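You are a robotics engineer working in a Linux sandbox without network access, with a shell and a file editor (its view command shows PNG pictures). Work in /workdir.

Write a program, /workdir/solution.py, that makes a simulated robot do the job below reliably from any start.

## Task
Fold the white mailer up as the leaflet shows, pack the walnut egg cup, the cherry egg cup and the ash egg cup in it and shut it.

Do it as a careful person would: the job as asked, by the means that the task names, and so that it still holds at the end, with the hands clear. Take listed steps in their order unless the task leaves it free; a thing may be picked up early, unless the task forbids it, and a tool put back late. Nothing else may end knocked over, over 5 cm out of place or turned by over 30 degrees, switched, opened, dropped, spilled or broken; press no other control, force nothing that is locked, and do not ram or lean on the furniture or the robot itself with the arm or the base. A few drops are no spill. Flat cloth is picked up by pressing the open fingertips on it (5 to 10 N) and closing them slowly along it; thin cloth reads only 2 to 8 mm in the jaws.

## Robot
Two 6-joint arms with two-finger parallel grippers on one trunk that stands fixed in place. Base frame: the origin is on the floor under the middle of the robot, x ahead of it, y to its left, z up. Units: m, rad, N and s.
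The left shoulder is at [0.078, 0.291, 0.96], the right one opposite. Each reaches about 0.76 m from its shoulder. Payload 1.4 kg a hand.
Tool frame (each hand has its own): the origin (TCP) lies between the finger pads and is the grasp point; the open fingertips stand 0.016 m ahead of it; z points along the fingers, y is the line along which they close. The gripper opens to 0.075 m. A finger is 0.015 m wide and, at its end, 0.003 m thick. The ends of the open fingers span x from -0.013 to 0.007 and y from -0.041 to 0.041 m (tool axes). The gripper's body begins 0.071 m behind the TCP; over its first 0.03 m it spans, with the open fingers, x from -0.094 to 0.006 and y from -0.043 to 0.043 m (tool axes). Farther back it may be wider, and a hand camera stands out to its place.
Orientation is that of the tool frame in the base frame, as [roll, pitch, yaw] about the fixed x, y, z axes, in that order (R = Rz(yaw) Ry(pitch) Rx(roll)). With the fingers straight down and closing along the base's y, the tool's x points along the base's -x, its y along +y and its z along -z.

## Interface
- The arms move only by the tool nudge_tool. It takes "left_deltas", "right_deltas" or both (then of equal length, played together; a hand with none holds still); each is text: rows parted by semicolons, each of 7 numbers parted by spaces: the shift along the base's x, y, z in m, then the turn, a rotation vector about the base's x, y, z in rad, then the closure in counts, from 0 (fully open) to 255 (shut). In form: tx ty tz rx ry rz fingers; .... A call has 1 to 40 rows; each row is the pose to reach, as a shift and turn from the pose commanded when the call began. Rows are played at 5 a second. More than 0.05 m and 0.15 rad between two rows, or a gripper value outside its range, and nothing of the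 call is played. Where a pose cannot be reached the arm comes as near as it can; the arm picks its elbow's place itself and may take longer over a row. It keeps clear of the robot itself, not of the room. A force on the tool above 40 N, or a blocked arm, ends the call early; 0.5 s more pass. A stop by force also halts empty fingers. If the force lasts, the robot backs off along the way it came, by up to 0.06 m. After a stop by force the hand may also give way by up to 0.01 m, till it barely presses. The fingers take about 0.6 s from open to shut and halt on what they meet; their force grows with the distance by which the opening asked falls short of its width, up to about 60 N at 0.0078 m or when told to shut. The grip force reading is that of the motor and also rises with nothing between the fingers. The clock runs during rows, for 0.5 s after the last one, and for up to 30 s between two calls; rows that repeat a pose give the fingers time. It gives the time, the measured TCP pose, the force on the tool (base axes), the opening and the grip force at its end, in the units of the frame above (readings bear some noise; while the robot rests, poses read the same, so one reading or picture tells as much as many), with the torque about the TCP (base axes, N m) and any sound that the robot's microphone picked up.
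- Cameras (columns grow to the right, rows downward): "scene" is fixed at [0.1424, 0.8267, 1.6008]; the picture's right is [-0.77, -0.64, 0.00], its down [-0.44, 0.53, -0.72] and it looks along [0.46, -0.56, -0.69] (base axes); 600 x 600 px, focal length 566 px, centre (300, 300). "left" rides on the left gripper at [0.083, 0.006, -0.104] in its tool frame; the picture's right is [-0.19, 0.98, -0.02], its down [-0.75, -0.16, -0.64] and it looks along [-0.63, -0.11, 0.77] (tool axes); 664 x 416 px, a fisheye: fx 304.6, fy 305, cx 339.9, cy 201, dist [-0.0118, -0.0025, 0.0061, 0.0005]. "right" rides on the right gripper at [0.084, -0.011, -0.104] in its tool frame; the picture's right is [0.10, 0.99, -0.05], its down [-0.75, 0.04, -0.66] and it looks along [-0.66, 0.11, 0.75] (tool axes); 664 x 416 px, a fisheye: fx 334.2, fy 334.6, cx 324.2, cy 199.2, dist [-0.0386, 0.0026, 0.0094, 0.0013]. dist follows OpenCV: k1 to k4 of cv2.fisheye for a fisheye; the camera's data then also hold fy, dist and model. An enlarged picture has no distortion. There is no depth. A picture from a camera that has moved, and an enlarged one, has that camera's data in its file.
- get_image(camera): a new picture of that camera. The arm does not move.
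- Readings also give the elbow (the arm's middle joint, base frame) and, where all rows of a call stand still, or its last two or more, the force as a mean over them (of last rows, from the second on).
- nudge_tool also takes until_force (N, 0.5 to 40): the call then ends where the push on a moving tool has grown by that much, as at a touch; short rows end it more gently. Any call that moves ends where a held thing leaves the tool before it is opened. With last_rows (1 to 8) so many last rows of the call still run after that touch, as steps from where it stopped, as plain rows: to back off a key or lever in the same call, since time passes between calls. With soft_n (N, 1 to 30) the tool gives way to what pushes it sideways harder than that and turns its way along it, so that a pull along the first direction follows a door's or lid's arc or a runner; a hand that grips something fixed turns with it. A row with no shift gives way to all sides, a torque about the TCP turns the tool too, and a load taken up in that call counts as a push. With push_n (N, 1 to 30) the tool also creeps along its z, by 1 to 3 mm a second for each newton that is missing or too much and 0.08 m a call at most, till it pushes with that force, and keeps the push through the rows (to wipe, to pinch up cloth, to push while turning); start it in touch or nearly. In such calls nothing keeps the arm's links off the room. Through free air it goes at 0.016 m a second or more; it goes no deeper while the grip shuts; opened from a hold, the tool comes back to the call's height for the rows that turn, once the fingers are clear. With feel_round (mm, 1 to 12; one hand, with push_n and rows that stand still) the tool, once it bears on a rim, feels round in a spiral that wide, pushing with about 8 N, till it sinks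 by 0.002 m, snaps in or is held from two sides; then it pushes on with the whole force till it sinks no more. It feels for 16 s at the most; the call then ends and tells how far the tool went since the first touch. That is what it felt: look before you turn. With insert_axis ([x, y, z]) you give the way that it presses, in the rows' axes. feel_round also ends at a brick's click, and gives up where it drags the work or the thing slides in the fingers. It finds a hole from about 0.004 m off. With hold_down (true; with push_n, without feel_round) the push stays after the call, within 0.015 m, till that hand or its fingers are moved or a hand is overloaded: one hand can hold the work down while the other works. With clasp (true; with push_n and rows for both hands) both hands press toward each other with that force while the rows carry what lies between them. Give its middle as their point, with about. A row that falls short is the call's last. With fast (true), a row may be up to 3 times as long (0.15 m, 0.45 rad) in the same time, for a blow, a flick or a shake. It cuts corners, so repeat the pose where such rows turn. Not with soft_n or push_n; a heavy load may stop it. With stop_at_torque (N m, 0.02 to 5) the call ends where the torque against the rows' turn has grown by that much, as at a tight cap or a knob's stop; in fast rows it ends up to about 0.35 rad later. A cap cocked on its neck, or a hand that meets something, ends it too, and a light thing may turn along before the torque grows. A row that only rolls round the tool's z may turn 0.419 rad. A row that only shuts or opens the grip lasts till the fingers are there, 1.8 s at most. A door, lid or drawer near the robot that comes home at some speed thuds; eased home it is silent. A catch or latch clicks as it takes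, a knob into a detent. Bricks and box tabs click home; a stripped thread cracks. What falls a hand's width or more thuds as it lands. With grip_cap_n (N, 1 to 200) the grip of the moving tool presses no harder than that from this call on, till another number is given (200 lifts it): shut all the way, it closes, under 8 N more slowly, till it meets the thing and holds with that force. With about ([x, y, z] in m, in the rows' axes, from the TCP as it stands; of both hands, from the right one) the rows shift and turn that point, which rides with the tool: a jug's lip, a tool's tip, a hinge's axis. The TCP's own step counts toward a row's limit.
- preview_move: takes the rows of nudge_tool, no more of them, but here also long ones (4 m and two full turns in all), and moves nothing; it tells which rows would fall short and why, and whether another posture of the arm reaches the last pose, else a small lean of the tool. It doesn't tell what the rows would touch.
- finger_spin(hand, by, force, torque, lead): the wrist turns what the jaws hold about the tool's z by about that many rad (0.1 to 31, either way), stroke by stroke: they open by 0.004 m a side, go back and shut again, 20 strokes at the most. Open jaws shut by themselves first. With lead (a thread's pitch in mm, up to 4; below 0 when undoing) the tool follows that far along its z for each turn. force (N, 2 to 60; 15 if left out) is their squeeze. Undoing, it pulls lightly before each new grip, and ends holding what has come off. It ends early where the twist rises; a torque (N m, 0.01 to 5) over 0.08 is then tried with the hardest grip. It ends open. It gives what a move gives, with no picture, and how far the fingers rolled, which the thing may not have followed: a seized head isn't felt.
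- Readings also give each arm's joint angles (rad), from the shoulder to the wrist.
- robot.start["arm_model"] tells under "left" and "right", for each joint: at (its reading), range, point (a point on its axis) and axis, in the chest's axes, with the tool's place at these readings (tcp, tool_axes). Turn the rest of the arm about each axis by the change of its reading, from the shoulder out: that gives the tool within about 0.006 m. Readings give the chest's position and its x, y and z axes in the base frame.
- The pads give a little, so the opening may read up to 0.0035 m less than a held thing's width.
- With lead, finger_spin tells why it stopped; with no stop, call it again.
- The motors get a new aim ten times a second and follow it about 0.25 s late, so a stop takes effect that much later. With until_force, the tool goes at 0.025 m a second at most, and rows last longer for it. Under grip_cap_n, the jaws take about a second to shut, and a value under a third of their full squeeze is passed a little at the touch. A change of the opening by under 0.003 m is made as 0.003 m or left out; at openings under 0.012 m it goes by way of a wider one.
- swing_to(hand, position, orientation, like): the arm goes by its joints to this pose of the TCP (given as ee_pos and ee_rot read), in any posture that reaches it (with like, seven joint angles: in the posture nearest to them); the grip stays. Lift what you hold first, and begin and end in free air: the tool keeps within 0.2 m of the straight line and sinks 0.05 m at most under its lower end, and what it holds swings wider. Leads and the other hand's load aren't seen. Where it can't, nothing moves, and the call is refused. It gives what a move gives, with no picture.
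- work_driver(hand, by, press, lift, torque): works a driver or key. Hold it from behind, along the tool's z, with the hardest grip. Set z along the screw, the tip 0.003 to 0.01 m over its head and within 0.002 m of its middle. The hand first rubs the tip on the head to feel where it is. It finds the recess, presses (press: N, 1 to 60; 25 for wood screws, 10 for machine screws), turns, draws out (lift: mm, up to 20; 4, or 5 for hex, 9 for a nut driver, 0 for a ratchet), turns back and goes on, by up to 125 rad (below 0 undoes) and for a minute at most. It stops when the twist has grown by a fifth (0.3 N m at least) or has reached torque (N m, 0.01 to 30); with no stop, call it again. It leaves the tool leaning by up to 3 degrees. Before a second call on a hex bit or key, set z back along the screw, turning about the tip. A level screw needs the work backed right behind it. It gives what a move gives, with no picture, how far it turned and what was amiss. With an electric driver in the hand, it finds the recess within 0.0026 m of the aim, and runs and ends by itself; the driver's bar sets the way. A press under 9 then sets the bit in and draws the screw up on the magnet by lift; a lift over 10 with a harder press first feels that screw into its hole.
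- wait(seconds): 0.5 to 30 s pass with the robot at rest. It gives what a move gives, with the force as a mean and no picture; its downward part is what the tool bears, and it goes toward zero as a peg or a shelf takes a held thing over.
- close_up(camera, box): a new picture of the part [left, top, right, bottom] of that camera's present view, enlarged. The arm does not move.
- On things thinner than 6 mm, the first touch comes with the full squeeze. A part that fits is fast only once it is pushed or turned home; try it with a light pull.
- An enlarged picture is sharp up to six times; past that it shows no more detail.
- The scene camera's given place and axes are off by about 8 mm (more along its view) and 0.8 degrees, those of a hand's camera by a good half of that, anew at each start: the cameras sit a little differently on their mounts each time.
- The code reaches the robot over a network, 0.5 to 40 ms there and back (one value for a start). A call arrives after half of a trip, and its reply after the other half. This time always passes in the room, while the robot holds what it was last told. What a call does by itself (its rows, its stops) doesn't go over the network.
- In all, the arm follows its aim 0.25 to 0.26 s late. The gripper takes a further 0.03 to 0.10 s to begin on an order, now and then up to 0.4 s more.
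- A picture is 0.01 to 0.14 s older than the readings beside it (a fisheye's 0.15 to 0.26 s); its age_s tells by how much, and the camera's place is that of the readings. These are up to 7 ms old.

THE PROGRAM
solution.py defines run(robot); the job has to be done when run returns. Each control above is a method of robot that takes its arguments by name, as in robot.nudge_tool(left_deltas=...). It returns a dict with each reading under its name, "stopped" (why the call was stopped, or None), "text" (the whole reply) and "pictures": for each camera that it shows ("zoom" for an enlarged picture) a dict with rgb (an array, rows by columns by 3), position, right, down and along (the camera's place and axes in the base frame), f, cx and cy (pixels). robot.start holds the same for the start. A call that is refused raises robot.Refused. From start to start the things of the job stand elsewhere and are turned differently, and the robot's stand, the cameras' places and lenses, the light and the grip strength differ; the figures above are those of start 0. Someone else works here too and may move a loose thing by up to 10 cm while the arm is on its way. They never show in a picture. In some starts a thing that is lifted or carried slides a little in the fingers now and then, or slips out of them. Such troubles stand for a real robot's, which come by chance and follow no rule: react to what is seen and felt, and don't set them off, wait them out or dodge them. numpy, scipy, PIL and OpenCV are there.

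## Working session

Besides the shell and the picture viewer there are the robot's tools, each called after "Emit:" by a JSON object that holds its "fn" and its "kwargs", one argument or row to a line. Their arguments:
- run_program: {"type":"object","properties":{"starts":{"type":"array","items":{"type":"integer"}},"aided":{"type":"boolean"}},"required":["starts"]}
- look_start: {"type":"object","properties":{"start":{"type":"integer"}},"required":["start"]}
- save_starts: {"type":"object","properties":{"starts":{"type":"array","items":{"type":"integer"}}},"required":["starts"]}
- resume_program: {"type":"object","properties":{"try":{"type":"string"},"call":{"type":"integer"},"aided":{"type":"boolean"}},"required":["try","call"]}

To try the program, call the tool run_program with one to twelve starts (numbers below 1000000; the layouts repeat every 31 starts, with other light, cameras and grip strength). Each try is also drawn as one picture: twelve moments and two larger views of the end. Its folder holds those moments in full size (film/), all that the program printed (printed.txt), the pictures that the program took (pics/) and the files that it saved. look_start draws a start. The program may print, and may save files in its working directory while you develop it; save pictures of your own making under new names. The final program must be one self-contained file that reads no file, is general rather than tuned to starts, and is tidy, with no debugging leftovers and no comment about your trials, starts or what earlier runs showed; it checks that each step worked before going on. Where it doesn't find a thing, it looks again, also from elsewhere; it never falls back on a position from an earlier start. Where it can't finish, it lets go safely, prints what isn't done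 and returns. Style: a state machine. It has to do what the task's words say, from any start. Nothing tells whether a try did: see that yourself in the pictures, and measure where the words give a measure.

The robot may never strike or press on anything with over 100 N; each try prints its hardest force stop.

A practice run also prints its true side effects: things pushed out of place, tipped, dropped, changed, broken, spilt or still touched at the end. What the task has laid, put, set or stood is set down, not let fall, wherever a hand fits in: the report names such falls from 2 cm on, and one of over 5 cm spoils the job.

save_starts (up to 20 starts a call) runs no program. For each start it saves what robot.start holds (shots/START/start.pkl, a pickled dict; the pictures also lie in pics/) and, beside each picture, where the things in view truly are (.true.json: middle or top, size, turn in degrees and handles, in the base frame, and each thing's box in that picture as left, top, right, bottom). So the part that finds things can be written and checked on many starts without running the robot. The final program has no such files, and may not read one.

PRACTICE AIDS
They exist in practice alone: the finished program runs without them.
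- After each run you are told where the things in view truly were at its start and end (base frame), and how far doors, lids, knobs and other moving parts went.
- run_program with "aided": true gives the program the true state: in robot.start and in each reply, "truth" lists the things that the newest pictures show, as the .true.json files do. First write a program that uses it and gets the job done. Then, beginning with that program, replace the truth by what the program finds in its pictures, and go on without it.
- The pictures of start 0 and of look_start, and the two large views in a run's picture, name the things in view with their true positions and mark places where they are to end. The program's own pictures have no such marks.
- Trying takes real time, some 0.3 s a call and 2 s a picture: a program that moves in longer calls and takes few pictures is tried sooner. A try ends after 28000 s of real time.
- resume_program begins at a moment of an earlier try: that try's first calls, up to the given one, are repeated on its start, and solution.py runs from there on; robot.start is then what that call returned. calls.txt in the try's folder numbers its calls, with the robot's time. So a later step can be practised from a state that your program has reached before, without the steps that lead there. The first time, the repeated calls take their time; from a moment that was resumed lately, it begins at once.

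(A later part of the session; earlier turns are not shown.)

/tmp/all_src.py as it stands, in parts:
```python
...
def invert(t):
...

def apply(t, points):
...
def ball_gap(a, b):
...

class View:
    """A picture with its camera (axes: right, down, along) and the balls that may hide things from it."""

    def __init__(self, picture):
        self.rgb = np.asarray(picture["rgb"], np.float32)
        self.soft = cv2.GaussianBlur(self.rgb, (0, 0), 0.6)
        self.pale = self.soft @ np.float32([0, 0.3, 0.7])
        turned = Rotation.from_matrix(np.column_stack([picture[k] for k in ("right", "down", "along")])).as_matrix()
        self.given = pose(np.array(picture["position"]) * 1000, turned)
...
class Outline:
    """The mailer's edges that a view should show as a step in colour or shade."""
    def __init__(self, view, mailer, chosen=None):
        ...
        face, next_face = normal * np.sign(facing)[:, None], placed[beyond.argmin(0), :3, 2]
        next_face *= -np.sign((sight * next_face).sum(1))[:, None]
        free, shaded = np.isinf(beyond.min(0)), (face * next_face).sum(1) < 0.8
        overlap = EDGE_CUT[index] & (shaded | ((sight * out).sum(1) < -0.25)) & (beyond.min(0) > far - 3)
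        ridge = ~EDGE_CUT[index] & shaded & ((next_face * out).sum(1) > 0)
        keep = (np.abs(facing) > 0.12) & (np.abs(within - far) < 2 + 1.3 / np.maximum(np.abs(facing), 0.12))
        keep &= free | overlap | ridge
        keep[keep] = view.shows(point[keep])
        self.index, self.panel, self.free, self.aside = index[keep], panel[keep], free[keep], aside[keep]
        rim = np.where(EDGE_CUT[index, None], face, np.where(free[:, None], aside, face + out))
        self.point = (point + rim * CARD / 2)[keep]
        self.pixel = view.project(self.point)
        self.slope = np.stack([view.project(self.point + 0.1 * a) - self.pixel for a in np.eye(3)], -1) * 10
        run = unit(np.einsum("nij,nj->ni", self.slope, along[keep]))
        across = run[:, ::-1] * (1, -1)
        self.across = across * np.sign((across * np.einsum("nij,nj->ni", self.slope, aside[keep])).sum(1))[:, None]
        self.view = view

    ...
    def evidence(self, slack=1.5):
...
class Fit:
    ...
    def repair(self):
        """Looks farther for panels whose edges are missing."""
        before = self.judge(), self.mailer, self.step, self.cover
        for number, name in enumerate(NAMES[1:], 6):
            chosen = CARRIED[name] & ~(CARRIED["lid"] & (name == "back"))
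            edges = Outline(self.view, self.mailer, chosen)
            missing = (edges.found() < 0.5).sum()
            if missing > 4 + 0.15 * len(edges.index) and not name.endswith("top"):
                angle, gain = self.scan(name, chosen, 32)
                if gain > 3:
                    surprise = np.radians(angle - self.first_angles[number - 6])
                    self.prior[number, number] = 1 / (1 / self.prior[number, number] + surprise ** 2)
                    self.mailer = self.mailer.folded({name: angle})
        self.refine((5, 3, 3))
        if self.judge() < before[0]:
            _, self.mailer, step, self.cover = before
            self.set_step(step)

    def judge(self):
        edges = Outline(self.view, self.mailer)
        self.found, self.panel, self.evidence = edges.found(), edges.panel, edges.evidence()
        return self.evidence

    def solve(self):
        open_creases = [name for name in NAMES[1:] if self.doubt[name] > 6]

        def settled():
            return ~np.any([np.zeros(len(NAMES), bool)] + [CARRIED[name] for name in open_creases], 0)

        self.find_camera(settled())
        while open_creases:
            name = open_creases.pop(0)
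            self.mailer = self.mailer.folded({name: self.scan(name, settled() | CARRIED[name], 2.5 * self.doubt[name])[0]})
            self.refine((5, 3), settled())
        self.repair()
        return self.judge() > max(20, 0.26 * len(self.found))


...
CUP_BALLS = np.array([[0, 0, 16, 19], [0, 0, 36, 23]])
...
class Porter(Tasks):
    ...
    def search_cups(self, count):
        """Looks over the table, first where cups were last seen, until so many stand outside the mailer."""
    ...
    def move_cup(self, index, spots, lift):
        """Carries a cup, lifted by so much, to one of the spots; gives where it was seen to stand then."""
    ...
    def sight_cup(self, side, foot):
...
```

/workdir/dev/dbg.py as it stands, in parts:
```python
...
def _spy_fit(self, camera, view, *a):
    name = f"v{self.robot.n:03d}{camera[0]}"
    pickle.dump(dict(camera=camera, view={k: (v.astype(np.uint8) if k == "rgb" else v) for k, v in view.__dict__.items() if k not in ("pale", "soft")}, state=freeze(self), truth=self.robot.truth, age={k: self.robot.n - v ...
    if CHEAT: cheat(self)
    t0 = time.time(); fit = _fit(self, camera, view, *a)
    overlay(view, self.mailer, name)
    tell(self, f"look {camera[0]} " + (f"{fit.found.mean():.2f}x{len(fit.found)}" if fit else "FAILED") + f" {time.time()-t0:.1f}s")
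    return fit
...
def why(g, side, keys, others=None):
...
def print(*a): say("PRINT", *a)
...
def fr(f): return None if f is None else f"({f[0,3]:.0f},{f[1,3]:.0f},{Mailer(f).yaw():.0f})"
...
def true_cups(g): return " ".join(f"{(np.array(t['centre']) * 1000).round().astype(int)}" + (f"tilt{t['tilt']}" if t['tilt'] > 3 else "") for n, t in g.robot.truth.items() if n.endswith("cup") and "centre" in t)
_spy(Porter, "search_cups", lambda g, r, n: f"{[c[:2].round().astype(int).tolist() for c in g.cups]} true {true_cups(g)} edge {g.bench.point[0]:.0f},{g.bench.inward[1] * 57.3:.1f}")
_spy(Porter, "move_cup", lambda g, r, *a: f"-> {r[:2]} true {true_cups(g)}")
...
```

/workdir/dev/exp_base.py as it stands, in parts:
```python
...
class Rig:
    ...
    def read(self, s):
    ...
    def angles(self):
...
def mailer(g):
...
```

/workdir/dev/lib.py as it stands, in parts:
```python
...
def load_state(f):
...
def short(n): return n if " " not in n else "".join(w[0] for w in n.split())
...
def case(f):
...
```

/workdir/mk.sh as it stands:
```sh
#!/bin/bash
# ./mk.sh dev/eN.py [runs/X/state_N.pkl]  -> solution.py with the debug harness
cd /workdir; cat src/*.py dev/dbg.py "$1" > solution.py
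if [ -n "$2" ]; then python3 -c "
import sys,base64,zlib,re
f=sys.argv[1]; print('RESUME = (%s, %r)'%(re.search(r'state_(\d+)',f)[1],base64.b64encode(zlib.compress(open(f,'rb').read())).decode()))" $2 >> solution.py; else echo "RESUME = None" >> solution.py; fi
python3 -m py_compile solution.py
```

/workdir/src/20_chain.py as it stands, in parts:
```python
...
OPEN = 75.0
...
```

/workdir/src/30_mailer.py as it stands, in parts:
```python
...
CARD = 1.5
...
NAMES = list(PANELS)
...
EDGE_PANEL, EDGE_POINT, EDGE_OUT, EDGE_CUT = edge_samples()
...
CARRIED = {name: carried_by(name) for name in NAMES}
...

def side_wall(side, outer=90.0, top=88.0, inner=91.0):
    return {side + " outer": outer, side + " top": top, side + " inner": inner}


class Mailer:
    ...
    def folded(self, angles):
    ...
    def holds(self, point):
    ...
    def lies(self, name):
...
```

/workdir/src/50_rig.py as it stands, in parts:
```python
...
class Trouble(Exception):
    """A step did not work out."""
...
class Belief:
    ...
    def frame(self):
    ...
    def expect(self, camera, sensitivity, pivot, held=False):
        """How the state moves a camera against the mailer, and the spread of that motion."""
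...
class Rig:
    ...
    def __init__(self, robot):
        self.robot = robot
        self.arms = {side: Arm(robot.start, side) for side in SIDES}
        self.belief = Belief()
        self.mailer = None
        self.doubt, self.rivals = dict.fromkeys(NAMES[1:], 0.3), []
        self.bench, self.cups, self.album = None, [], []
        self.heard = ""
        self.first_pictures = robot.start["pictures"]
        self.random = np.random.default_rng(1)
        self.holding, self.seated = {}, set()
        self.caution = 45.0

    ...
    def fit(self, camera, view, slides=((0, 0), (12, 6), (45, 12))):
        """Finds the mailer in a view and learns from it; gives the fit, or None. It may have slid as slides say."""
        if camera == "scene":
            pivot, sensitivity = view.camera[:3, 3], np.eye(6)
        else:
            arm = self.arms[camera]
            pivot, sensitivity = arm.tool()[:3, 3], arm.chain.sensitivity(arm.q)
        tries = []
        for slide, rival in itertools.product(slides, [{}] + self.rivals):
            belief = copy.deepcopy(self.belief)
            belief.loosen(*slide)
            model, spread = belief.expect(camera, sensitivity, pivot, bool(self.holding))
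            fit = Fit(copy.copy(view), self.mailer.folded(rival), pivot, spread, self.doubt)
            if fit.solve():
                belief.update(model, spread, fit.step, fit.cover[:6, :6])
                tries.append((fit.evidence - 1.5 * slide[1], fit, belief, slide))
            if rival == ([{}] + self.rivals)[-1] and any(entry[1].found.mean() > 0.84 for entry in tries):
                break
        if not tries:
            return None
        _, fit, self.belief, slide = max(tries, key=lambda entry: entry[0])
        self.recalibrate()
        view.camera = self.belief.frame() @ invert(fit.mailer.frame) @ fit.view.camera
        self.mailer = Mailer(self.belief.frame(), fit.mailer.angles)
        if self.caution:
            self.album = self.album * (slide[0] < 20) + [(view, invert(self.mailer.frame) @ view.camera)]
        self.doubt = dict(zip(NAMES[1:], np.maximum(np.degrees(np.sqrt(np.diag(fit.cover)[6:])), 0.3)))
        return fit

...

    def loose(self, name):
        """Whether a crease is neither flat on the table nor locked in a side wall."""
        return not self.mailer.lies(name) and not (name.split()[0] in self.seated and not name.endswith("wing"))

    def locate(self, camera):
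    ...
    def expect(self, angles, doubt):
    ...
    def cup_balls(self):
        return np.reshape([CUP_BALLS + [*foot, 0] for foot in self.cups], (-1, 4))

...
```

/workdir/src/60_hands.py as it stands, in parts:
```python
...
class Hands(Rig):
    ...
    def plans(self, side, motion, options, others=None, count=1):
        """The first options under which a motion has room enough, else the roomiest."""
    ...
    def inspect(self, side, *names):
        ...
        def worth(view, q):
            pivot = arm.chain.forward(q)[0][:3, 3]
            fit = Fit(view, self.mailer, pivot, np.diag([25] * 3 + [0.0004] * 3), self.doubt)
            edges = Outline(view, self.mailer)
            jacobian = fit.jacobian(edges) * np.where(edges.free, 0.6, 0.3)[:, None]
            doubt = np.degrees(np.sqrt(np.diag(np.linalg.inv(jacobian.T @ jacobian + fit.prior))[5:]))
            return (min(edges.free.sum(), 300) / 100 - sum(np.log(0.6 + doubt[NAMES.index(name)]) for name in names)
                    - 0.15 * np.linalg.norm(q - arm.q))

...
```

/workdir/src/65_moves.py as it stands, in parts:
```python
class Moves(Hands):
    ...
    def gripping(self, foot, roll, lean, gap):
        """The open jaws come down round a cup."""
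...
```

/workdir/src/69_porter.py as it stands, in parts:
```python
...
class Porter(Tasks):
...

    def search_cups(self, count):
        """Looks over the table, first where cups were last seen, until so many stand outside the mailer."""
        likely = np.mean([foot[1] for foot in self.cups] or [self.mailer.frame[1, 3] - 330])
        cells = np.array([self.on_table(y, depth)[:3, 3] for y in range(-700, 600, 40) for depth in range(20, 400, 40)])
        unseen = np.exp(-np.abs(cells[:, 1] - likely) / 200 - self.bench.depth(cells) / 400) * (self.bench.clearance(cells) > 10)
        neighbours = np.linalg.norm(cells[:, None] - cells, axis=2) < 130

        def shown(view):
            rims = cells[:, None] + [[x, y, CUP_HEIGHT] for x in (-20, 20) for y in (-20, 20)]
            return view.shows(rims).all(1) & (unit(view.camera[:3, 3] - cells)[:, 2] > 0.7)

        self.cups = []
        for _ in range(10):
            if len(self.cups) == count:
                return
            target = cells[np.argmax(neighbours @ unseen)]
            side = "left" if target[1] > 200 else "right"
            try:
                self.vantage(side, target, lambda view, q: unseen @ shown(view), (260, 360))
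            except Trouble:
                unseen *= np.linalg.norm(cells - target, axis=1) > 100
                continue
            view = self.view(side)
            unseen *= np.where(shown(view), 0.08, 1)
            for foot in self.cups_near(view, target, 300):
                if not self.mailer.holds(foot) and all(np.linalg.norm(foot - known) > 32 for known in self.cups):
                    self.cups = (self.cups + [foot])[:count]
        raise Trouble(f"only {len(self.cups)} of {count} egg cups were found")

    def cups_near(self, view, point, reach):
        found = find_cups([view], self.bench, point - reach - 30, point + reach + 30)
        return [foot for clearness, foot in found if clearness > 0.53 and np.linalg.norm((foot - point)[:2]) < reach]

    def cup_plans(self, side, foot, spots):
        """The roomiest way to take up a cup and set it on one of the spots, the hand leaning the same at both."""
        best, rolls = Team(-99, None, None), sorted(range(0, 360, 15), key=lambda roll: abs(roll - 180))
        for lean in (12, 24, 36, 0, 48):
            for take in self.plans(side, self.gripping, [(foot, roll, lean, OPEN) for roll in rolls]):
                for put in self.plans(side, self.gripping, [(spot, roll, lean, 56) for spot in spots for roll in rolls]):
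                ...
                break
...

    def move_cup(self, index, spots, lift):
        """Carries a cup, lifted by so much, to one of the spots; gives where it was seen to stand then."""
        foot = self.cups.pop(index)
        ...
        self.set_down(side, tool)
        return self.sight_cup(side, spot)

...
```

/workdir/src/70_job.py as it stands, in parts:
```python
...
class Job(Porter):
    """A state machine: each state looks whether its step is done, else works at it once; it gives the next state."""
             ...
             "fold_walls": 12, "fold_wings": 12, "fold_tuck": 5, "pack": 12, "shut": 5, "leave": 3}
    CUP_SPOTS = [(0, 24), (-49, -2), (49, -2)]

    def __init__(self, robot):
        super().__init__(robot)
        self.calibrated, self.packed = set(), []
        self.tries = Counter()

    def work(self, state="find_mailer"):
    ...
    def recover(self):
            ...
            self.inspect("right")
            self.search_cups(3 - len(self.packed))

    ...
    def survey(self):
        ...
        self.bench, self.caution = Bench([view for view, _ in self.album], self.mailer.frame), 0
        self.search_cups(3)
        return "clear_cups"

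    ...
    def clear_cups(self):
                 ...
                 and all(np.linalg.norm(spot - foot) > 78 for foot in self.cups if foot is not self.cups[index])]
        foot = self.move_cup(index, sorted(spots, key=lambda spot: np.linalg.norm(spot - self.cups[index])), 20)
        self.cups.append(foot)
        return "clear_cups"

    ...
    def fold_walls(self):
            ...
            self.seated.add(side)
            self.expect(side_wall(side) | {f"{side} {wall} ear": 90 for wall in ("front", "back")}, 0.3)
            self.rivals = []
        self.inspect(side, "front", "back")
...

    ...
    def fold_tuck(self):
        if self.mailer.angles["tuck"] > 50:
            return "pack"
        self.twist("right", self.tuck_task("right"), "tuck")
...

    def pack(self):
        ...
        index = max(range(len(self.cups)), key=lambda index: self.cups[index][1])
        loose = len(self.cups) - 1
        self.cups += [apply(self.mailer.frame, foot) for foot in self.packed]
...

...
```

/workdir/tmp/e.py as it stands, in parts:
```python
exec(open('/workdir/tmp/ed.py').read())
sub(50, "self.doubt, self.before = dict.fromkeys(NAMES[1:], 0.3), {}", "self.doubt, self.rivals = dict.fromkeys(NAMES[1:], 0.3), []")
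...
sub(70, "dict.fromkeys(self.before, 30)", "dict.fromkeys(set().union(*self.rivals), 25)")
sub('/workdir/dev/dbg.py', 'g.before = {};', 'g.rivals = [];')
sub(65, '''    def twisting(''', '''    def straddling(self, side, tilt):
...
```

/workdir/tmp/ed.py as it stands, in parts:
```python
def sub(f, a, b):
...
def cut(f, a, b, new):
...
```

View /workdir/tmp/m.png

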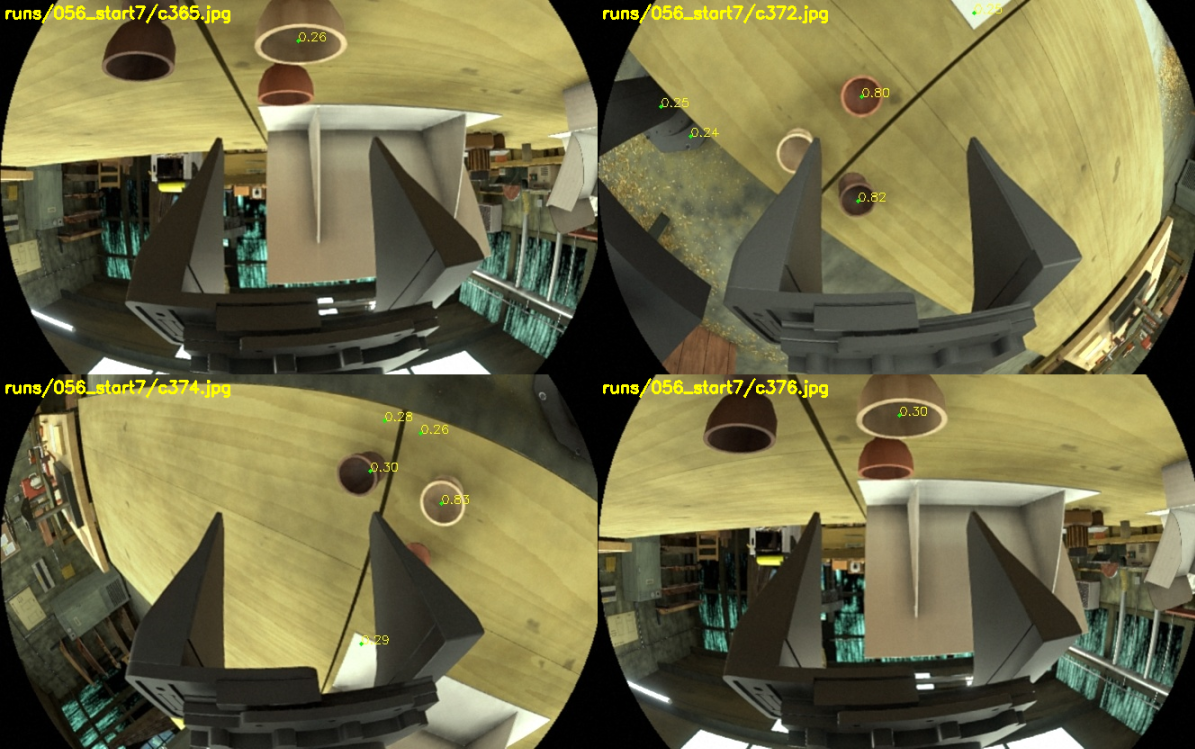

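```bash
cd /workdir && cat > tmp/p1.py <<'E'
exec(open('dev/lib.py').read())
g = load_state('runs/056_start7/state_360.pkl')
print(fr(g.mailer.frame), {short(k): round(v) for k, v in g.mailer.angles.items()}, g.cups)
for tuck in (112, 61):
    g.mailer = g.mailer.folded({'tuck': tuck})
    cups = list(g.cups); foot = cups[int(np.argmax([c[1] for c in cups]))]
    g.cups = [c for c in cups if c is not foot]
    rolls = sorted(range(0, 360, 15), key=lambda roll: abs(roll - 180))
    for k, sp in enumerate(Job.CUP_SPOTS):
        spot = apply(g.mailer.frame, [*sp, CARD])
        for lean in (0, 12, 24, 36):
            take = g.plans('right', g.gripping, [(foot, roll, lean, OPEN) for roll in rolls])
            put = g.plans('right', g.gripping, [(spot, roll, lean, 56) for roll in rolls])
            print(tuck, sp, lean, [(round(p.margin), p.option[1]) for p in take + put], put and why(g, 'right', g.gripping(*put[0].option)))
        g.cups.append(spot)
    g.cups = cups
E
OMP_NUM_THREADS=1 python3 tmp/p1.py; sed -n 75,131p src/20_chain.py
```

```text
(375,39,-85) {'front': 90, 'back': 90, 'lid': -30, 'tuck': 112, 'lfe': 90, 'lbe': 90, 'lo': 90, 'lt': 89, 'li': 98, 'lw': 91, 'rfe': 90, 'rbe': 90, 'ro': 89, 'rt': 88, 'ri': 98, 'rw': 98} [array([ 472.92, -401.25,  749.05]), array([ 383.91, -400.  ,  749.05]), array([ 396.79, -485.  ,  749.05])]
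112 (0, 24) 0 [(13, 180)] []
112 (0, 24) 12 [(14, 180)] []
112 (0, 24) 24 [(15, 180)] []
112 (0, 24) 36 [(15, 180), (-3, 180)] card 19, card -3, card 8
112 (-49, -2) 0 [(13, 180)] []
112 (-49, -2) 12 [(14, 180), (0, 300)] card 16, card 2, card -0
112 (-49, -2) 24 [(15, 180), (-2, 285)] card 12, card 4, card -2
112 (-49, -2) 36 [(15, 180), (2, 285)] card 10, card 3, card 2
112 (49, -2) 0 [(13, 180), (-2, 270)] card 9, card 18, card -2
112 (49, -2) 12 [(14, 180), (3, 270)] card 15, card 6, card 5
112 (49, -2) 24 [(15, 180), (1, 255)] card 13, card 1, card 1
112 (49, -2) 36 [(15, 180), (0, 255)] card 12, card 3, card -0
61 (0, 24) 0 [(13, 180)] []
61 (0, 24) 12 [(14, 180)] []
61 (0, 24) 24 [(15, 180), (1, 180)] card 1, card 14, card 7
61 (0, 24) 36 [(15, 180), (16, 180)] card 22, card 18, card 16
61 (-49, -2) 0 [(13, 180)] []
61 (-49, -2) 12 [(14, 180), (3, 135)] card 8, card 6, card 3
61 (-49, -2) 24 [(15, 180), (0, 135)] card 16, card 6, card 0
61 (-49, -2) 36 [(15, 180), (1, 285)] card 15, card 3, card 1
61 (49, -2) 0 [(13, 180), (-2, 270)] card 22, card 10, card 0
61 (49, -2) 12 [(14, 180), (3, 270)] card 17, card 6, card 4
61 (49, -2) 24 [(15, 180), (1, 240)] card 17, card 3, card 1
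61 (49, -2) 36 [(15, 180), (0, 255)] card 12, card 3, card -0
        r, p = np.eye(3), np.zeros(3)
        points, lines = np.empty((6, 3)), np.empty((6, 3))
        for i in range(6):
            points[i], lines[i] = r @ self.points[i] + p, r @ self.axes[i]
            r = r @ rotvec(self.axes[i] * (q[i] - self.at[i]))
            p = points[i] - r @ self.points[i]
        tool = pose(p, r) @ self.tool
        arm = tool[:3, 3] - points
        swing = lines[:, [1, 2, 0]] * arm[:, [2, 0, 1]] - lines[:, [2, 0, 1]] * arm[:, [1, 2, 0]]
        return tool, np.vstack([swing.T, lines.T]), points

    def guess(self, goal):
        """Rough joint angles for a tool pose, in closed form."""
        wrist, fingers = apply(goal, WRIST) - self.points[0], goal[:3, 2]
        radial = unit(wrist * [1, 1, 0])
        across = np.cross(Z, radial)
        link = unit(fingers - (fingers @ across) * across)
        shoulder = self.points[1] - self.points[0]
        reach = wrist - 74 * link - np.hypot(*shoulder[:2]) * radial - shoulder[2] * Z
        upper, lower, far = *np.linalg.norm(np.diff(self.points[1:4], axis=0), axis=1), np.linalg.norm(reach)
        lift = np.arctan2(reach @ radial, reach[2]) - np.arccos(min((upper ** 2 + far ** 2 - lower ** 2) / (2 * upper * far), 1))
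        elbow = 0.24 + np.arccos(np.clip((far ** 2 - upper ** 2 - lower ** 2) / (2 * upper * lower), -1, 1))
        pitch = np.arctan2(link @ radial, link[2]) % (2 * np.pi) - lift - elbow
        under, sign = np.cross(across, link), np.sign(self.axes[0, 2])
        return np.array([sign * np.arctan2(radial[1], radial[0]), lift, elbow, pitch, np.arccos(sign * fingers @ across),
                         -sign * np.arctan2(goal[:3, 1] @ under, goal[:3, 0] @ under)])

    def inverse(self, goal, q, margin=0.0):
        """Joint angles near q for a tool pose, and by how much they miss it."""
        weight = np.array([1, 1, 1, 200, 200, 200])
        for _ in range(30):
            tool, jacobian, _ = self.forward(q)
            error = difference(goal, tool) * weight
            if error @ error < 0.003:
                break
            jacobian = jacobian * weight[:, None]
            step = np.linalg.solve(jacobian.T @ jacobian + 50 * np.eye(6), jacobian.T @ error)
            step *= min(1, 0.4 / np.abs(step).max())
            before, q = q, np.clip(q + step, self.limits[:, 0] + margin, self.limits[:, 1] - margin)
            if np.abs(q - before).max() < 1e-5:
                break
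        return q, float(np.sqrt(error @ error))

    def balls(self, q, gap):
        """Balls that cover the hand and the arm."""
        tool, jacobian, p = self.forward(q)
        hand = hand_balls(gap)
        hand[:, :3] = apply(tool, hand[:, :3])
        wrist = apply(tool, WRIST)
        out = unit(p[4] - wrist)
        bend = p[2] + 60 * rotvec(-1.33 * jacobian[3:, 2]) @ unit(p[3] - p[2])
        rest = [[*(p[1] + s * (p[2] - p[1])), 42] for s in np.linspace(0.2, 1, 6)]
        rest += [[*(bend + s * (p[3] - bend)), 37] for s in np.linspace(0, 0.86, 7)]
        rest += [[*p[3], 43], [*(wrist + 66 * out), 41], [*((wrist + p[3]) / 2 + 45 * out), 36]]
        return np.vstack([hand, rest])
```

```bash
cd /workdir && cat > tmp/p1.py <<'E'
exec(open('dev/lib.py').read())
g = load_state('runs/056_start7/state_360.pkl')
g.mailer = g.mailer.folded({'tuck': 61, 'right wing': 94}); g.cups = []; g.ENOUGH = 30; g.TIGHT = -9
rolls = sorted(range(0, 360, 15), key=lambda roll: abs(roll - 180))
for lean in (12, 24):
    for v in (24, 12, 0, -10, -20):
        row = []
        for u in (-50, -25, 0, 25, 50):
            spot = apply(g.mailer.frame, [u, v, CARD])
            put = g.plans('right', g.gripping, [(spot, roll, lean, 56) for roll in rolls])
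            row.append(f"{put[0].margin:4.0f}@{put[0].option[1]:3d}" if put else "    --  ")
        print(lean, f"{v:4d}", *row)
E
OMP_NUM_THREADS=1 python3 tmp/p1.py; sed -n 1,50p src/20_chain.py
```

```text
12   24     --       --       --       --       --  
12   12   -7@285   -8@285   -4@300   -5@315   -5@315
12    0    2@135    2@315    5@270    8@300    5@300
12  -10    4@120    7@285   11@240   10@240    8@270
12  -20    3@135   15@165   15@195   14@210    2@240
24   24   -7@240    1@180    1@180   -3@195   -7@165
24   12   -1@240    7@255   13@180    7@195   -2@135
24    0   -1@135   16@240   22@180   15@210    0@240
24  -10    7@285   16@165   23@180   17@210    6@255
24  -20    0@285   12@165   18@180   12@195    0@285
# ---------------------------------------------------------------- the arms' build

TIP, WRIST = np.array([0, 0, 16.0]), np.array([-44.5, 0, -166])
OPEN = 75.0
FINGER = 10.5
PLATFORM = 165, 900
SHOULDERS = np.array([[85, s * 291, z, 55] for s in (-1, 1) for z in (920, 980)])


def finger_skin():
    """Points on the outside of the shut fingers (tool frame)."""
    z = np.arange(-70, 16.1, 2)
    slant = np.interp(z, [-53, -47, -40, -30, 16], [-94, -70, -55, -45, -6])
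    half = np.interp(z, [-57, -35, -12, 16], [26, 17, 7, 1.8])
    return np.vstack([np.column_stack([6 + k * (slant - 6), s * half, z]) for k in (0, 0.33, 0.67, 1) for s in (-1, 1)])


FINGER_SKIN = finger_skin()


def hand_balls(gap):
    """Balls (x, y, z, radius; tool frame) that cover a hand whose jaws stand gap apart."""
    balls = [(-44.5, 0, z, 32) for z in (-110, -135, -160, -185)]
    balls += [(x, y, -83, 14) for x in (-84, -57, -30, -4) for y in (-32, 0, 32)]
    balls += [(-84, 0, -102, 16), (85, 0, -120, 20)] + [(x, 0, -122, 11) for x in (0, 20, 40, 60)]
    for x, z, r in ((4, 14, 2), (-5, 14, 2), (4, 8, 2), (-10, 8, 2), (3, 2, 3), (-14, 2, 3), (3, -4, 3), (-19, -4, 3),
                    (2, -12, 4), (-11, -12, 4), (-24, -12, 4), (0, -24, 6.5), (-16, -24, 6.5), (-31, -24, 6.5),
                    (-3, -40, 10), (-22, -40, 10), (-42, -40, 10),
                    (-6, -60, 13), (-32, -60, 13), (-58, -58, 13), (-82, -63, 13)):
        balls += [(x, s * (gap / 2 + r - 0.5), z, r) for s in (-1, 1)]
    return np.array(balls, float)


def ball_gap(a, b):
    square = (a[:, :3] ** 2).sum(1)[:, None] + (b[:, :3] ** 2).sum(1) - 2 * a[:, :3] @ b[:, :3].T
    return float((np.sqrt(np.maximum(square, 0)) - a[:, None, 3] - b[:, 3]).min(initial=999))


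class Chain:
    """One arm's kinematics in the base frame."""
    JOINTS = [0, 1, 3, 4, 5, 6]

    def __init__(self, start, side):
        model = start["arm_model"][side]
        chest = pose(np.array(start["chest position"]) * 1000, np.array(start["chest axes"]).T)
        self.at = np.array(model["at"])[self.JOINTS]
        self.limits = np.array(model["range"])[self.JOINTS]
        self.points = apply(chest, np.array(model["point"])[self.JOINTS] * 1000)
        self.axes = unit(np.array(model["axis"])[self.JOINTS] @ chest[:3, :3].T)
        tool = Rotation.from_matrix(chest[:3, :3] @ np.array(model["tool_axes"]).T).as_matrix()
```

```bash
cd /workdir && cat tmp/h2.py; python3 tmp/mont.py tmp/m.png 2 0.9 runs/056_start7/v3{58,60,68,79}r.jpg
```

```text
exec(open('/workdir/dev/lib.py').read()); import time
W = {'right outer': 0, 'right top': 0, 'right inner': 0}
for n, b in (('193r', {'back': 0, 'lid': 0, 'right wing': 0}), ('355r', W), ('393r', W), ('394s', W), ('396r', W), ('449r', W), ('450s', W), ('452r', W), ('455r', W)):
  out = n
  for esc in (0, 4, 8):
    g, cam, v, true, box = case(f'runs/053_start10/v{n}.pkl'); g.before = b
    g.doubt.update({k: max(g.doubt[k], esc) for k in NAMES[1:] if not g.mailer.lies(k)}); t0 = time.time()
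    f = g.fit(cam, v, ((3, 1.5), (12, 6), (45, 12)))
    out += f" | {f.found.mean():.2f} d={np.linalg.norm(g.mailer.frame[:2,3]-np.array(box['centre'][:2])*1000):.0f} " + " ".join(f"{short(k)}={a:.0f}/{g.mailer.angles[k]:.0f}" for k, a in true.items() if abs(a - g.mailer.angles[k]) > 5) if f else " | FAIL"
    out += f" {time.time()-t0:.0f}s"
  print(out)
```

View /workdir/tmp/m.png

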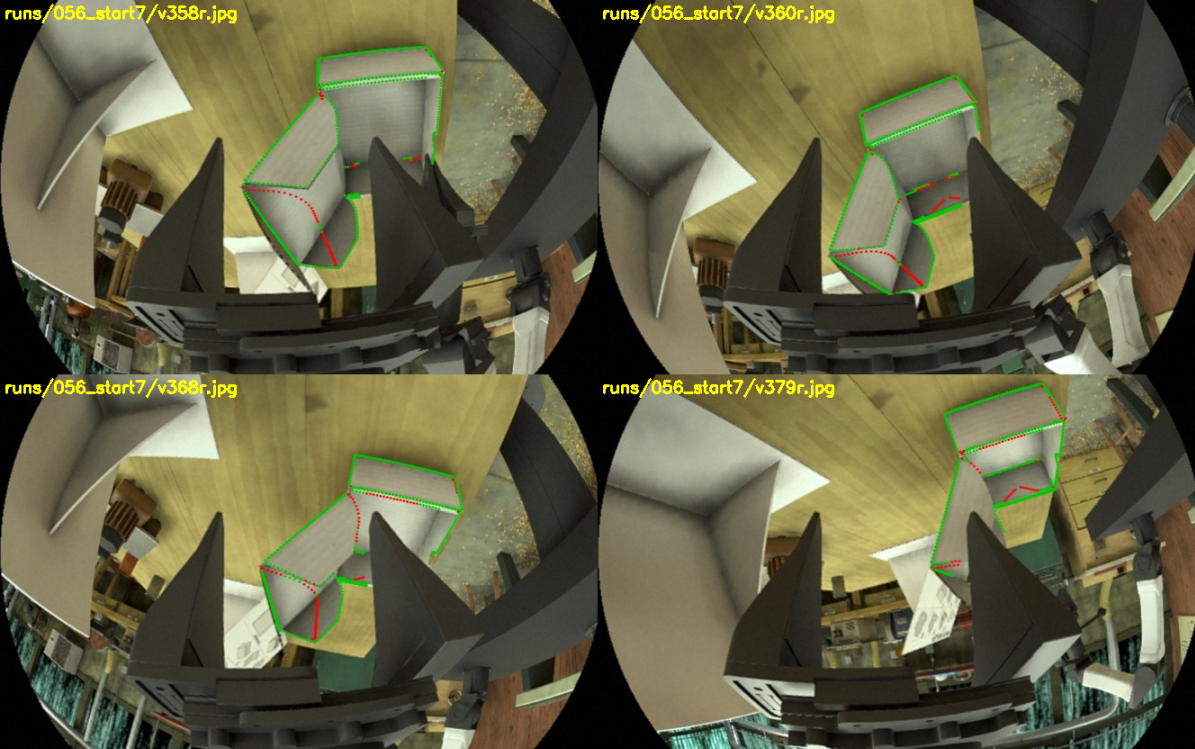

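```bash
cd /workdir && cat tmp/ed.py && cat > tmp/e1.py <<'E'
exec(open('tmp/ed.py').read())
sub(40, "        self.index, self.panel, self.free, self.aside = index[keep], panel[keep], free[keep], aside[keep]\n",
"        self.index, self.panel, self.free, self.aside = index[keep], panel[keep], free[keep], aside[keep]\n        self.facing = np.abs(facing[keep])\n")
sub(40, """            if missing > 4 + 0.15 * len(edges.index) and not name.endswith("top"):""", """            if missing > 4 + 0.15 * len(edges.index) and not name.endswith("top") and self.doubt[name] > LOCKED:""")
sub(40, """    def judge(self):
        edges = Outline(self.view, self.mailer)
        self.found, self.panel, self.evidence = edges.found(), edges.panel, edges.evidence()
        return self.evidence
""", """    def retract(self):
        \"\"\"An open or surprising angle stands only if the cut edges beyond its crease are found.\"\"\"
        for number, name in enumerate(NAMES[1:], 6):
            first, doubt = self.first_angles[number - 6], self.doubt[name]
            if doubt > 6 or abs(self.mailer.angles[name] - first) > 9:
                edges = Outline(self.view, self.mailer, CARRIED[name])
                found = edges.found()[EDGE_CUT[edges.index]]
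                if found.sum() < 3 + 0.4 * len(found):
                    self.mailer = self.mailer.folded({name: first})
                    self.cover[number, number] = np.radians(doubt) ** 2

    def judge(self):
        edges = Outline(self.view, self.mailer)
        self.found, self.evidence = edges.found(), edges.evidence()
        return self.evidence
""")
sub(40, "        self.repair()\n", "        self.repair()\n        self.retract()\n")
sub(40, "class View:", "LOCKED = 0.1\n\n\nclass View:")
sub(50, "        tries = []\n", "        tries = []\n        self.expect(self.locked(), LOCKED)\n")
sub(50, """    def loose(self, name):
        \"\"\"Whether a crease is neither flat on the table nor locked in a side wall.\"\"\"
        return not self.mailer.lies(name) and not (name.split()[0] in self.seated and not name.endswith("wing"))
""", """    def locked(self):
        \"\"\"The creases that finished side walls hold fast.\"\"\"
        angles = {"front": 90.0, "back": 90.0} if len(self.seated) == 2 else {}
        for side in self.seated:
            angles |= side_wall(side) | {side + " front ear": 90.0, side + " back ear": 90.0}
        return angles

    def loose(self, name):
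        return not self.mailer.lies(name) and name not in self.locked()
""")
sub(60, "np.where(edges.free, 0.6, 0.3)[:, None]", "(np.where(edges.free, 0.6, 0.3) * np.minimum(edges.facing / 0.45, 1) ** 3)[:, None]")
sub(70, """            self.expect(side_wall(side) | {f"{side} {wall} ear": 90 for wall in ("front", "back")}, 0.3)
""", """            self.expect(self.locked(), LOCKED)
""")
E
cat > tmp/f9.py <<'E'
"""regression: replay fits of runs; report angle errors"""
exec(open('/workdir/dev/lib.py').read()); import time
from multiprocessing import Pool
def one(f):
    g, cam, v, true, box = case(f)
    if g.caution: return None
    t0 = time.time(); fit = g.fit(cam, v, ((3, 1.5), (12, 6), (45, 12)))
    if not fit: return f[5:-4] + " FAIL", 1, 0, time.time() - t0
    bad = [f"{short(k)}={a:.0f}/{g.mailer.angles[k]:.0f}~{g.doubt[k]:.0f}" for k, a in true.items() if abs(a - g.mailer.angles[k]) > max(5, 2.5 * g.doubt[k])]
    return (f[5:-4] + f" {fit.found.mean():.2f} " + " ".join(bad)) * bool(bad), 0, len(bad), time.time() - t0
files = [f for p in sys.argv[1:] for f in sorted(glob.glob(f'runs/{p}/v*.pkl'))]
res = [r for r in Pool(2).map(one, files) if r]
print(len(res), "fail", sum(r[1] for r in res), "bad", sum(r[2] for r in res), "time", np.mean([r[3] for r in res]).round(1))
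print("; ".join(r[0] for r in res if r[0]).replace("_start", "_")[:3000])
E
OMP_NUM_THREADS=1 python3 tmp/f9.py 056_start7 056_start4; python3 tmp/e1.py; OMP_NUM_THREADS=1 python3 tmp/f9.py 056_start7 056_start4; grep -a -h -o " [lr][oti]=[0-9]*" runs/056_start7/out.txt | tail -12 | tr '\n' ' '
```

```text
def sub(f, a, b):
    import glob
    f = glob.glob(f'/workdir/src/{f}*')[0] if isinstance(f, int) else f
    s = open(f).read(); assert s.count(a) == 1, (f, a, s.count(a)); open(f, 'w').write(s.replace(a, b, 1))
def cut(f, a, b, new):
    import glob
    f = glob.glob(f'/workdir/src/{f}*')[0] if isinstance(f, int) else f
    s = open(f).read(); i = s.index(a); j = s.index(b, i + 1) if b else len(s); open(f, 'w').write(s[:i] + new + s[j:])
84 fail 1 bad 40 time 1.2
056_7/v242r 0.82 ro=90/95~0 rt=83/88~2; 056_7/v291l 0.87 li=92/98~1; 056_7/v294r FAIL; 056_7/v305l 0.85 li=92/97~0; 056_7/v308l 0.77 li=92/97~0; 056_7/v311r 0.71 li=92/97~0; 056_7/v317r 0.78 li=92/97~0; 056_7/v319r 0.82 li=92/97~1; 056_7/v322r 0.83 li=92/97~1; 056_7/v328r 0.79 li=92/97~1; 056_7/v330r 0.78 ri=92/98~1; 056_7/v332r 0.82 ri=92/98~0; 056_7/v335l 0.74 li=92/98~0 ri=92/98~1; 056_7/v339r 0.81 li=92/98~1; 056_7/v346r 0.74 li=92/98~1; 056_7/v348r 0.77 front=91/101~1 li=92/98~1; 056_7/v350r 0.82 li=92/98~1; 056_7/v352r 0.91 li=92/98~1; 056_7/v358r 0.81 tuck=61/110~1 li=92/98~1; 056_7/v360r 0.81 li=92/98~1 ri=92/98~0; 056_7/v368r 0.80 tuck=61/113~1 ri=92/98~0; 056_7/v370r 0.85 tuck=61/113~4 ri=92/98~0; 056_7/v379r 0.82 tuck=61/113~4 ri=92/98~0; 056_7/v381r 0.80 tuck=61/111~2 ri=92/98~0; 056_7/v390r 0.87 tuck=61/112~1 ri=92/99~0; 056_7/v397r 0.85 tuck=61/112~1 ri=92/98~0; 056_7/v405r 0.82 tuck=61/112~1 ri=92/98~0; 056_7/v407r 0.85 tuck=61/112~3 ri=92/98~0
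84 fail 0 bad 10 time 0.8
056_7/v242r 0.82 ro=90/95~0 rt=83/88~2; 056_7/v368r 0.80 tuck=61/113~1; 056_7/v370r 0.89 tuck=61/112~4; 056_7/v379r 0.81 tuck=61/113~4; 056_7/v381r 0.80 tuck=61/115~1; 056_7/v390r 0.84 tuck=61/111~1; 056_7/v397r 0.85 tuck=61/112~1; 056_7/v405r 0.82 tuck=61/112~1; 056_7/v407r 0.85 tuck=61/112~4
 ri=92  lt=  ri=92  lo=  li=  ri=92  ri=92  ri=92  lo=  ri=92  ri=92  ri=92 
```

```bash
cd /workdir && cat > tmp/e1.py <<'E'
exec(open('tmp/ed.py').read())
sub(30, "inner=91.0", "inner=92.0")
sub(50, "self.bench, self.cups, self.album = None, [], []", "self.bench, self.cups, self.packed, self.album = None, [], [], []")
sub(50, "        return np.reshape([CUP_BALLS + [*foot, 0] for foot in self.cups], (-1, 4))",
"        feet = self.cups + [apply(self.mailer.frame, foot) for foot in self.packed]\n        return np.reshape([CUP_BALLS + [*foot, 0] for foot in feet], (-1, 4))")
sub(70, "        self.calibrated, self.packed = set(), []\n        self.tries = Counter()\n", "        self.calibrated, self.tries = set(), Counter()\n")
sub(70, "[(0, 24), (-49, -2), (49, -2)]", "np.array([(0, 12, CARD), (-51, -7, CARD), (51, -7, CARD)])")
sub(70, "self.search_cups(3 - len(self.packed))", "self.search_cups()")
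sub(70, "self.search_cups(3)", "self.search_cups()")
cut(70, "        loose = len(self.cups) - 1", '        return "pack"', """        spot = max(self.CUP_SPOTS, key=lambda spot: min([45] + [np.linalg.norm(spot - foot) for foot in self.packed]))
        self.move_cup(index, [apply(self.mailer.frame, spot)], 72)
""")
sub(70, """        foot = self.move_cup(index, sorted(spots, key=lambda spot: np.linalg.norm(spot - self.cups[index])), 20)
        self.cups.append(foot)
""", """        self.move_cup(index, sorted(spots, key=lambda spot: np.linalg.norm(spot - self.cups[index])), 20)
""")
sub(69, '''    def search_cups(self, count):
        """Looks over the table, first where cups were last seen, until so many stand outside the mailer."""
        likely = np.mean([foot[1] for foot in self.cups] or [self.mailer.frame[1, 3] - 330])
''', '''    def search_cups(self):
        """Looks over the table, first where cups were last seen, until all three are accounted for."""
        likely = np.mean([foot[1] for foot in self.cups] or [self.mailer.frame[1, 3] - 330])
''')
sub(69, "if len(self.cups) == count:", "if len(self.cups + self.packed) == 3:")
cut(69, "                if not self.mailer.holds(foot) and all(", "    def cups_near", """                self.note_cup(foot)
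        raise Trouble("not all egg cups were found")

    def note_cup(self, foot):
        if len(self.cups + self.packed) < 3 and ball_gap(CUP_BALLS + [*foot, 0], self.cup_balls()) > -14:
            if self.mailer.holds(foot):
                self.packed.append(apply(invert(self.mailer.frame), foot))
            else:
                self.cups.append(foot)

""")
sub(69, "        return self.sight_cup(side, spot)", "        self.note_cup(self.sight_cup(side, spot))")
sub(69, "to one of the spots; gives where it was seen to stand then.", "to one of the spots and sees that it stands there.")
sub(69, "(12, 24, 36, 0, 48)", "(12, 24, 36, 0)")
E
python3 tmp/e1.py; cat > dev/t.py <<'E'
exec_ = experiment
Job.STEPS = {k: min(v, n) for (k, v), n in zip(Job.STEPS.items(), (3, 3, 6, 5, 3, 7, 8, 8, 3, 6, 2, 3))}
def experiment(g):
    g.expect({"tuck": 61, "right wing": 94}, 3)
    exec_(g)
E
./mk.sh dev/t.py runs/056_start7/state_360.pkl; cat dry.sh; ./dry.sh - 40
```

```text
#!/bin/bash
# ./dry.sh START [lines]
cd /workdir; OMP_NUM_THREADS=1 python3 dev/dry.py $1 1 >/dev/null; grep -v " look \|   cups\|^--" /tmp/dry$1/out.txt | cut -c1-150 | tail -${2:-40}
r/solution.py", line 2260, in run
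    experiment(g)
  File "/workdir/dev/dry.py", line 28, in experiment
    global G; G = g; _exp(g)
  File "/workdir/solution.py", line 2358, in experiment
    exec_(g)
  File "/workdir/solution.py", line 2340, in experiment
    try: g.work(g.__dict__.get("state", "find_mailer"))
  File "/workdir/solution.py", line 1849, in work
    state, troubled = getattr(self, state)(), False
  File "/workdir/solution.py", line 2312, in step
    return f(self)
  File "/workdir/solution.py", line 2133, in pack
    self.move_cup(index, [apply(self.mailer.frame, spot)], 72)
  File "/workdir/solution.py", line 2319, in call
    t0 = time.time(); r = f(self, *a, **k); s = show(self, r, *a)
  File "/workdir/solution.py", line 2328, in <lambda>
    _spy(Porter, "move_cup", lambda g, r, *a: f"-> {r[:2]} true {true_cups(g)}")
TypeError: 'NoneType' object is not subscriptable

=== MARK end call 373
```

```bash
cd /workdir && cat dev/dry_more.py dev/dry.py; python3 - <<'E'
exec(open('tmp/ed.py').read())
sub('dev/dbg.py', 'lambda g, r, n: f"{[c[:2]', 'lambda g, r: f"{[c[:2]')
sub('dev/dbg.py', 'f"-> {r[:2]} true', 'f"-> {[c[:2].round().astype(int).tolist() for c in g.cups[-1:] + g.packed]} true')
E
```

```text
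if not RESUME:
    _t = json.load(open(sorted(__import__("glob").glob(f"/workdir/shots/{START}/pics/*scene*.true.json"))[0]))
    _t = _t if isinstance(_t, list) else _t["things"]
    WORLD = [np.array(t["centre"]) * 1000 for t in _t if t["name"].endswith("cup")]
else:
    WORLD = list(pickle.loads(zlib.decompress(base64.b64decode(RESUME[1])))["rest"]["cups"])
def find_cups(views, bench, low, high):
    return [(0.8, level(c, bench.height)) for c in WORLD if views[0].shows(level(c, bench.height + 42)[None])[0]]
_reply = Fake.reply
def reply(s):
    r = _reply(s)
    if "G" in globals():
        for n, a in G.arms.items():
            p = a.aimed()[:3, 3]
            if a.gap > 1: HELD.pop(n, None)
            elif n not in HELD:
                for i, c in enumerate(WORLD):
                    if np.linalg.norm((p - c)[:2]) < 10 and p[2] < G.mailer.frame[2, 3] + 40: HELD[n] = i
            if n in HELD: WORLD[HELD[n]] = p.copy(); r[n + "_opening"] = 0.039
    return r
HELD = {}
Fake.reply = reply
def get_image(s, camera):
    r = s.reply()
    if camera == "scene" and G.state == "find_mailer": r["pictures"] = s.start["pictures"]
    return r
Fake.get_image = get_image
_st = Job.press_wall
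def seat(self, side): _st(self, side); self.heard += "click click"
Job.press_wall = seat
_B = {}
def bench(b, views, frame):
    if not _B:
        _bench(b, views, frame)
        if START == "11": b.point, b.inward = np.array([264., 0, b.height]), unit([1, 0.03, 0])
        _B.update(b.__dict__)
    b.__dict__.update(_B)
Bench.__init__ = bench
Job.recover = lambda s: (_ for _ in ()).throw(Stop())
_view, _V = Rig.view, []
def view(s, camera, picture=None):
    v = _view(s, camera, picture)
    if camera == "scene" and s.state == "find_mailer":
        _V.append(v.balls); v.balls = _V[0]
    return v
Rig.view = view
"""kinematic dry run of solution.py (debug build): python3 dev/dry.py [start|-] [chars]"""
import os, sys, pickle, base64, zlib, json
START = sys.argv[1] if len(sys.argv) > 1 else '-'
os.makedirs('/tmp/dry' + START, exist_ok=True); os.chdir('/tmp/dry' + START)
__name__ = '<run_path>'
exec(compile(open('/workdir/solution.py').read(), '/workdir/solution.py', 'exec'))
class Fake:
    class Refused(Exception): pass
    def __init__(s):
        if RESUME:
            g = thaw(Job, None, pickle.loads(zlib.decompress(base64.b64decode(RESUME[1])))); s.a = g.arms; s.p = g.first_pictures; s.start = s.reply()
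        else:
            s.start = pickle.load(open(f'/workdir/shots/{START}/start.pkl', 'rb')); s.a = {n: Arm(s.start, n) for n in SIDES}
            s.p = {c: {**p, "rgb": np.zeros_like(p["rgb"])} for c, p in s.start["pictures"].items()}
    def reply(s):
        r = dict(text="", stopped=None, pictures={**s.p, "zoom": s.p["scene"]})
        for n, a in s.a.items():
            t = a.nominal.forward(a.q)[0]
            r.update({n + "_ee_pos": t[:3, 3] / 1000, n + "_ee_rot": Rotation.from_matrix(t[:3, :3]).as_euler("xyz"), n + "_joint angles": np.insert(a.q, 2, 0), n + "_opening": max(a.gap, 1) / 1000, n + "_contact_force": np.zeros(3), n + "_grasp_force": 0})
        return r
    def nudge_tool(s, **k):
        for n, a in s.a.items():
            if n + "_deltas" in k: a.q, a.gap = G.arms[n].aim, G.arms[n].gap
        return s.reply()
    def __getattr__(s, n): return lambda **k: s.reply()
_exp = experiment
def experiment(g):
    global G; G = g; _exp(g)
_solve = Fit.solve
def solve(f):
    if f.view.rgb.max() > 0: return _solve(f)
    o = Outline(f.view, f.mailer); f.found, f.panel = np.ones(len(o.index)), o.panel; f.cover = f.cover * 0.02; f.evidence = 50
    return len(o.index) > 25
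Fit.solve = solve
find_fingertip = lambda view, p: view.project(p)
_bench = Bench.__init__
Bench.__init__ = lambda b, views, *a: _bench(b, [v for v in views if v.rgb.max() > 0], *a)
ang = zoom = peek = overlay = lambda *a, **k: ""
DRY = True
if os.path.exists('/workdir/dev/dry_more.py'): exec(open('/workdir/dev/dry_more.py').read())
run(Fake()); builtins.print(open('out.txt').read()[-int(sys.argv[2] if len(sys.argv) > 2 else 1200):]); os.system('rm -f v*.pkl')
```

```bash
cd /workdir && ./mk.sh dev/t.py runs/056_start7/state_360.pkl; ./dry.sh - 14
```

```text
  move_cup -> [[397, -485], [0, 12]] true  0s
  move_cup -> [[397, -485], [0, 12], [-51, -7]] true  1s
  move_cup -> [[0, 12], [-51, -7], [51, -7]] true  0s
=== MARK shut t=0 real=1 call 396
=== MARK leave t=0 real=3 call 413
PRINT The mailer is folded, packed and shut.
=== MARK end call 414
```

Emit:
{"fn": "resume_program", "kwargs": {
  "try": "056_start7",
  "call": 360,
  "aided": true
}}

```text
start 7: the program ran to its end; ended at 1348 s after 40 calls; force stops 0; side effects: none; picture: runs/057_start7/film.png
truly, at the start (base frame, m): white mailer middle [0.395, 0.164, 0.749], turned -96.0 degrees; walnut egg cup middle [0.434, -0.081, 0.77], turned -41.0 degrees; white mailer inside top [0.399, 0.163, 0.75], turned -96.0 degrees; cherry egg cup middle [0.482, -0.319, 0.77], turned 6.0 degrees; ash egg cup middle [0.45, -0.255, 0.77], turned 99.0 degrees; white mailer right front ear middle [0.299, 0.059, 0.749], turned to -0.0 degrees (shut 90.0, open 0.0); white mailer front wall middle [0.31, 0.172, 0.749], turned to 0.0 degrees (shut 90.0, open 0.0); white mailer right outer wall middle [0.382, 0.046, 0.749], turned to 0.0 degrees (shut 90.0, open 0.0); white mailer right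 wall top middle [0.379, 0.017, 0.749], turned to 0.0 degrees (shut 90.0, open 0.0); white mailer right inner wall middle [0.376, -0.012, 0.749], turned to 0.0 degrees (shut 90.0, open 0.0); white mailer right back ear middle [0.466, 0.041, 0.749], turned to 0.0 degrees (shut 90.0, open 0.0); white mailer back wall middle [0.48, 0.155, 0.749], turned to -0.0 degrees (shut 90.0, open 0.0); white mailer left front ear middle [0.323, 0.286, 0.749], turned to -0.0 degrees (shut 90.0, open 0.0); white mailer left outer wall middle [0.407, 0.281, 0.749], turned to 0.0 degrees (shut 90.0, open 0.0); white mailer left wall top middle [0.41, 0.31, 0.749], turned to 0.0 degrees (shut 90.0, open 0.0); white mailer left back ear middle [0.49, 0.268, 0.749], turned to 0.0 degrees (shut 90.0, open 0.0)
truly, at the end (base frame, m): white mailer middle [0.381, 0.038, 0.749], turned -85.0 degrees; walnut egg cup middle [0.376, -0.017, 0.772], turned 55.0 degrees; white mailer inside top [0.385, 0.038, 0.75], turned -85.0 degrees; cherry egg cup middle [0.369, 0.082, 0.772], turned 125.0 degrees; ash egg cup middle [0.387, 0.038, 0.772], turned 104.0 degrees; mailer leaflet middle [0.626, 0.558, 0.88], turned -85.0 degrees
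truly, parts that move: white mailer right front ear turns from 90 (shut) to 0 (open) degrees: -0 at the start, -27.7 to 153.5 on the way, 89.5 at the end; white mailer front wall turns from 90 (shut) to 0 (open) degrees: 0 at the start, 0 to 149.7 on the way, 91 at the end; white mailer right outer wall turns from 90 (shut) to 0 (open) degrees: 0 at the start, 0 to 90.5 on the way, 89.5 at the end; white mailer right wall top turns from 90 (shut) to 0 (open) degrees: 0 at the start, -0.1 to 101.2 on the way, 87.8 at the end; white mailer right inner wall turns from 90 (shut) to 0 (open) degrees: 0 at the start, 0 to 106.6 on the way, 91.5 at the end; white mailer right back ear turns from 90 (shut) to 0 (open) degrees: 0 at the start, -10.2 to 158.7 on the way, 89.5 at the end; white mailer back wall turns from 90 (shut) to 0 (open) degrees: -0 at the start, -0.1 to 91.8 on the way, 89.3 at the end; white mailer left front ear turns from 90 (shut) to 0 (open) degrees: -0 at the start, -27.7 to 156.1 on the way, 89.5 at the end
```

```bash
cd /workdir && python3 log.py 057_start7 "" 2500
```

```text
370r lid=-30 tuck=61 li=92 ri=92 rw=94 @381,38,-85; 381r(0.74); 393r(0.74); 
# shut t=0 call 396;  best_place -2 (396,115,-90); 
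PRINT shut: no hand can carry the mailer;  search_cups [] edge 285,4.5;  best_place -2 (396,115,-90); 
PRINT shut: no hand can carry the mailer; 
PRINT Not done: shut, leave; 
# end call 400;
```

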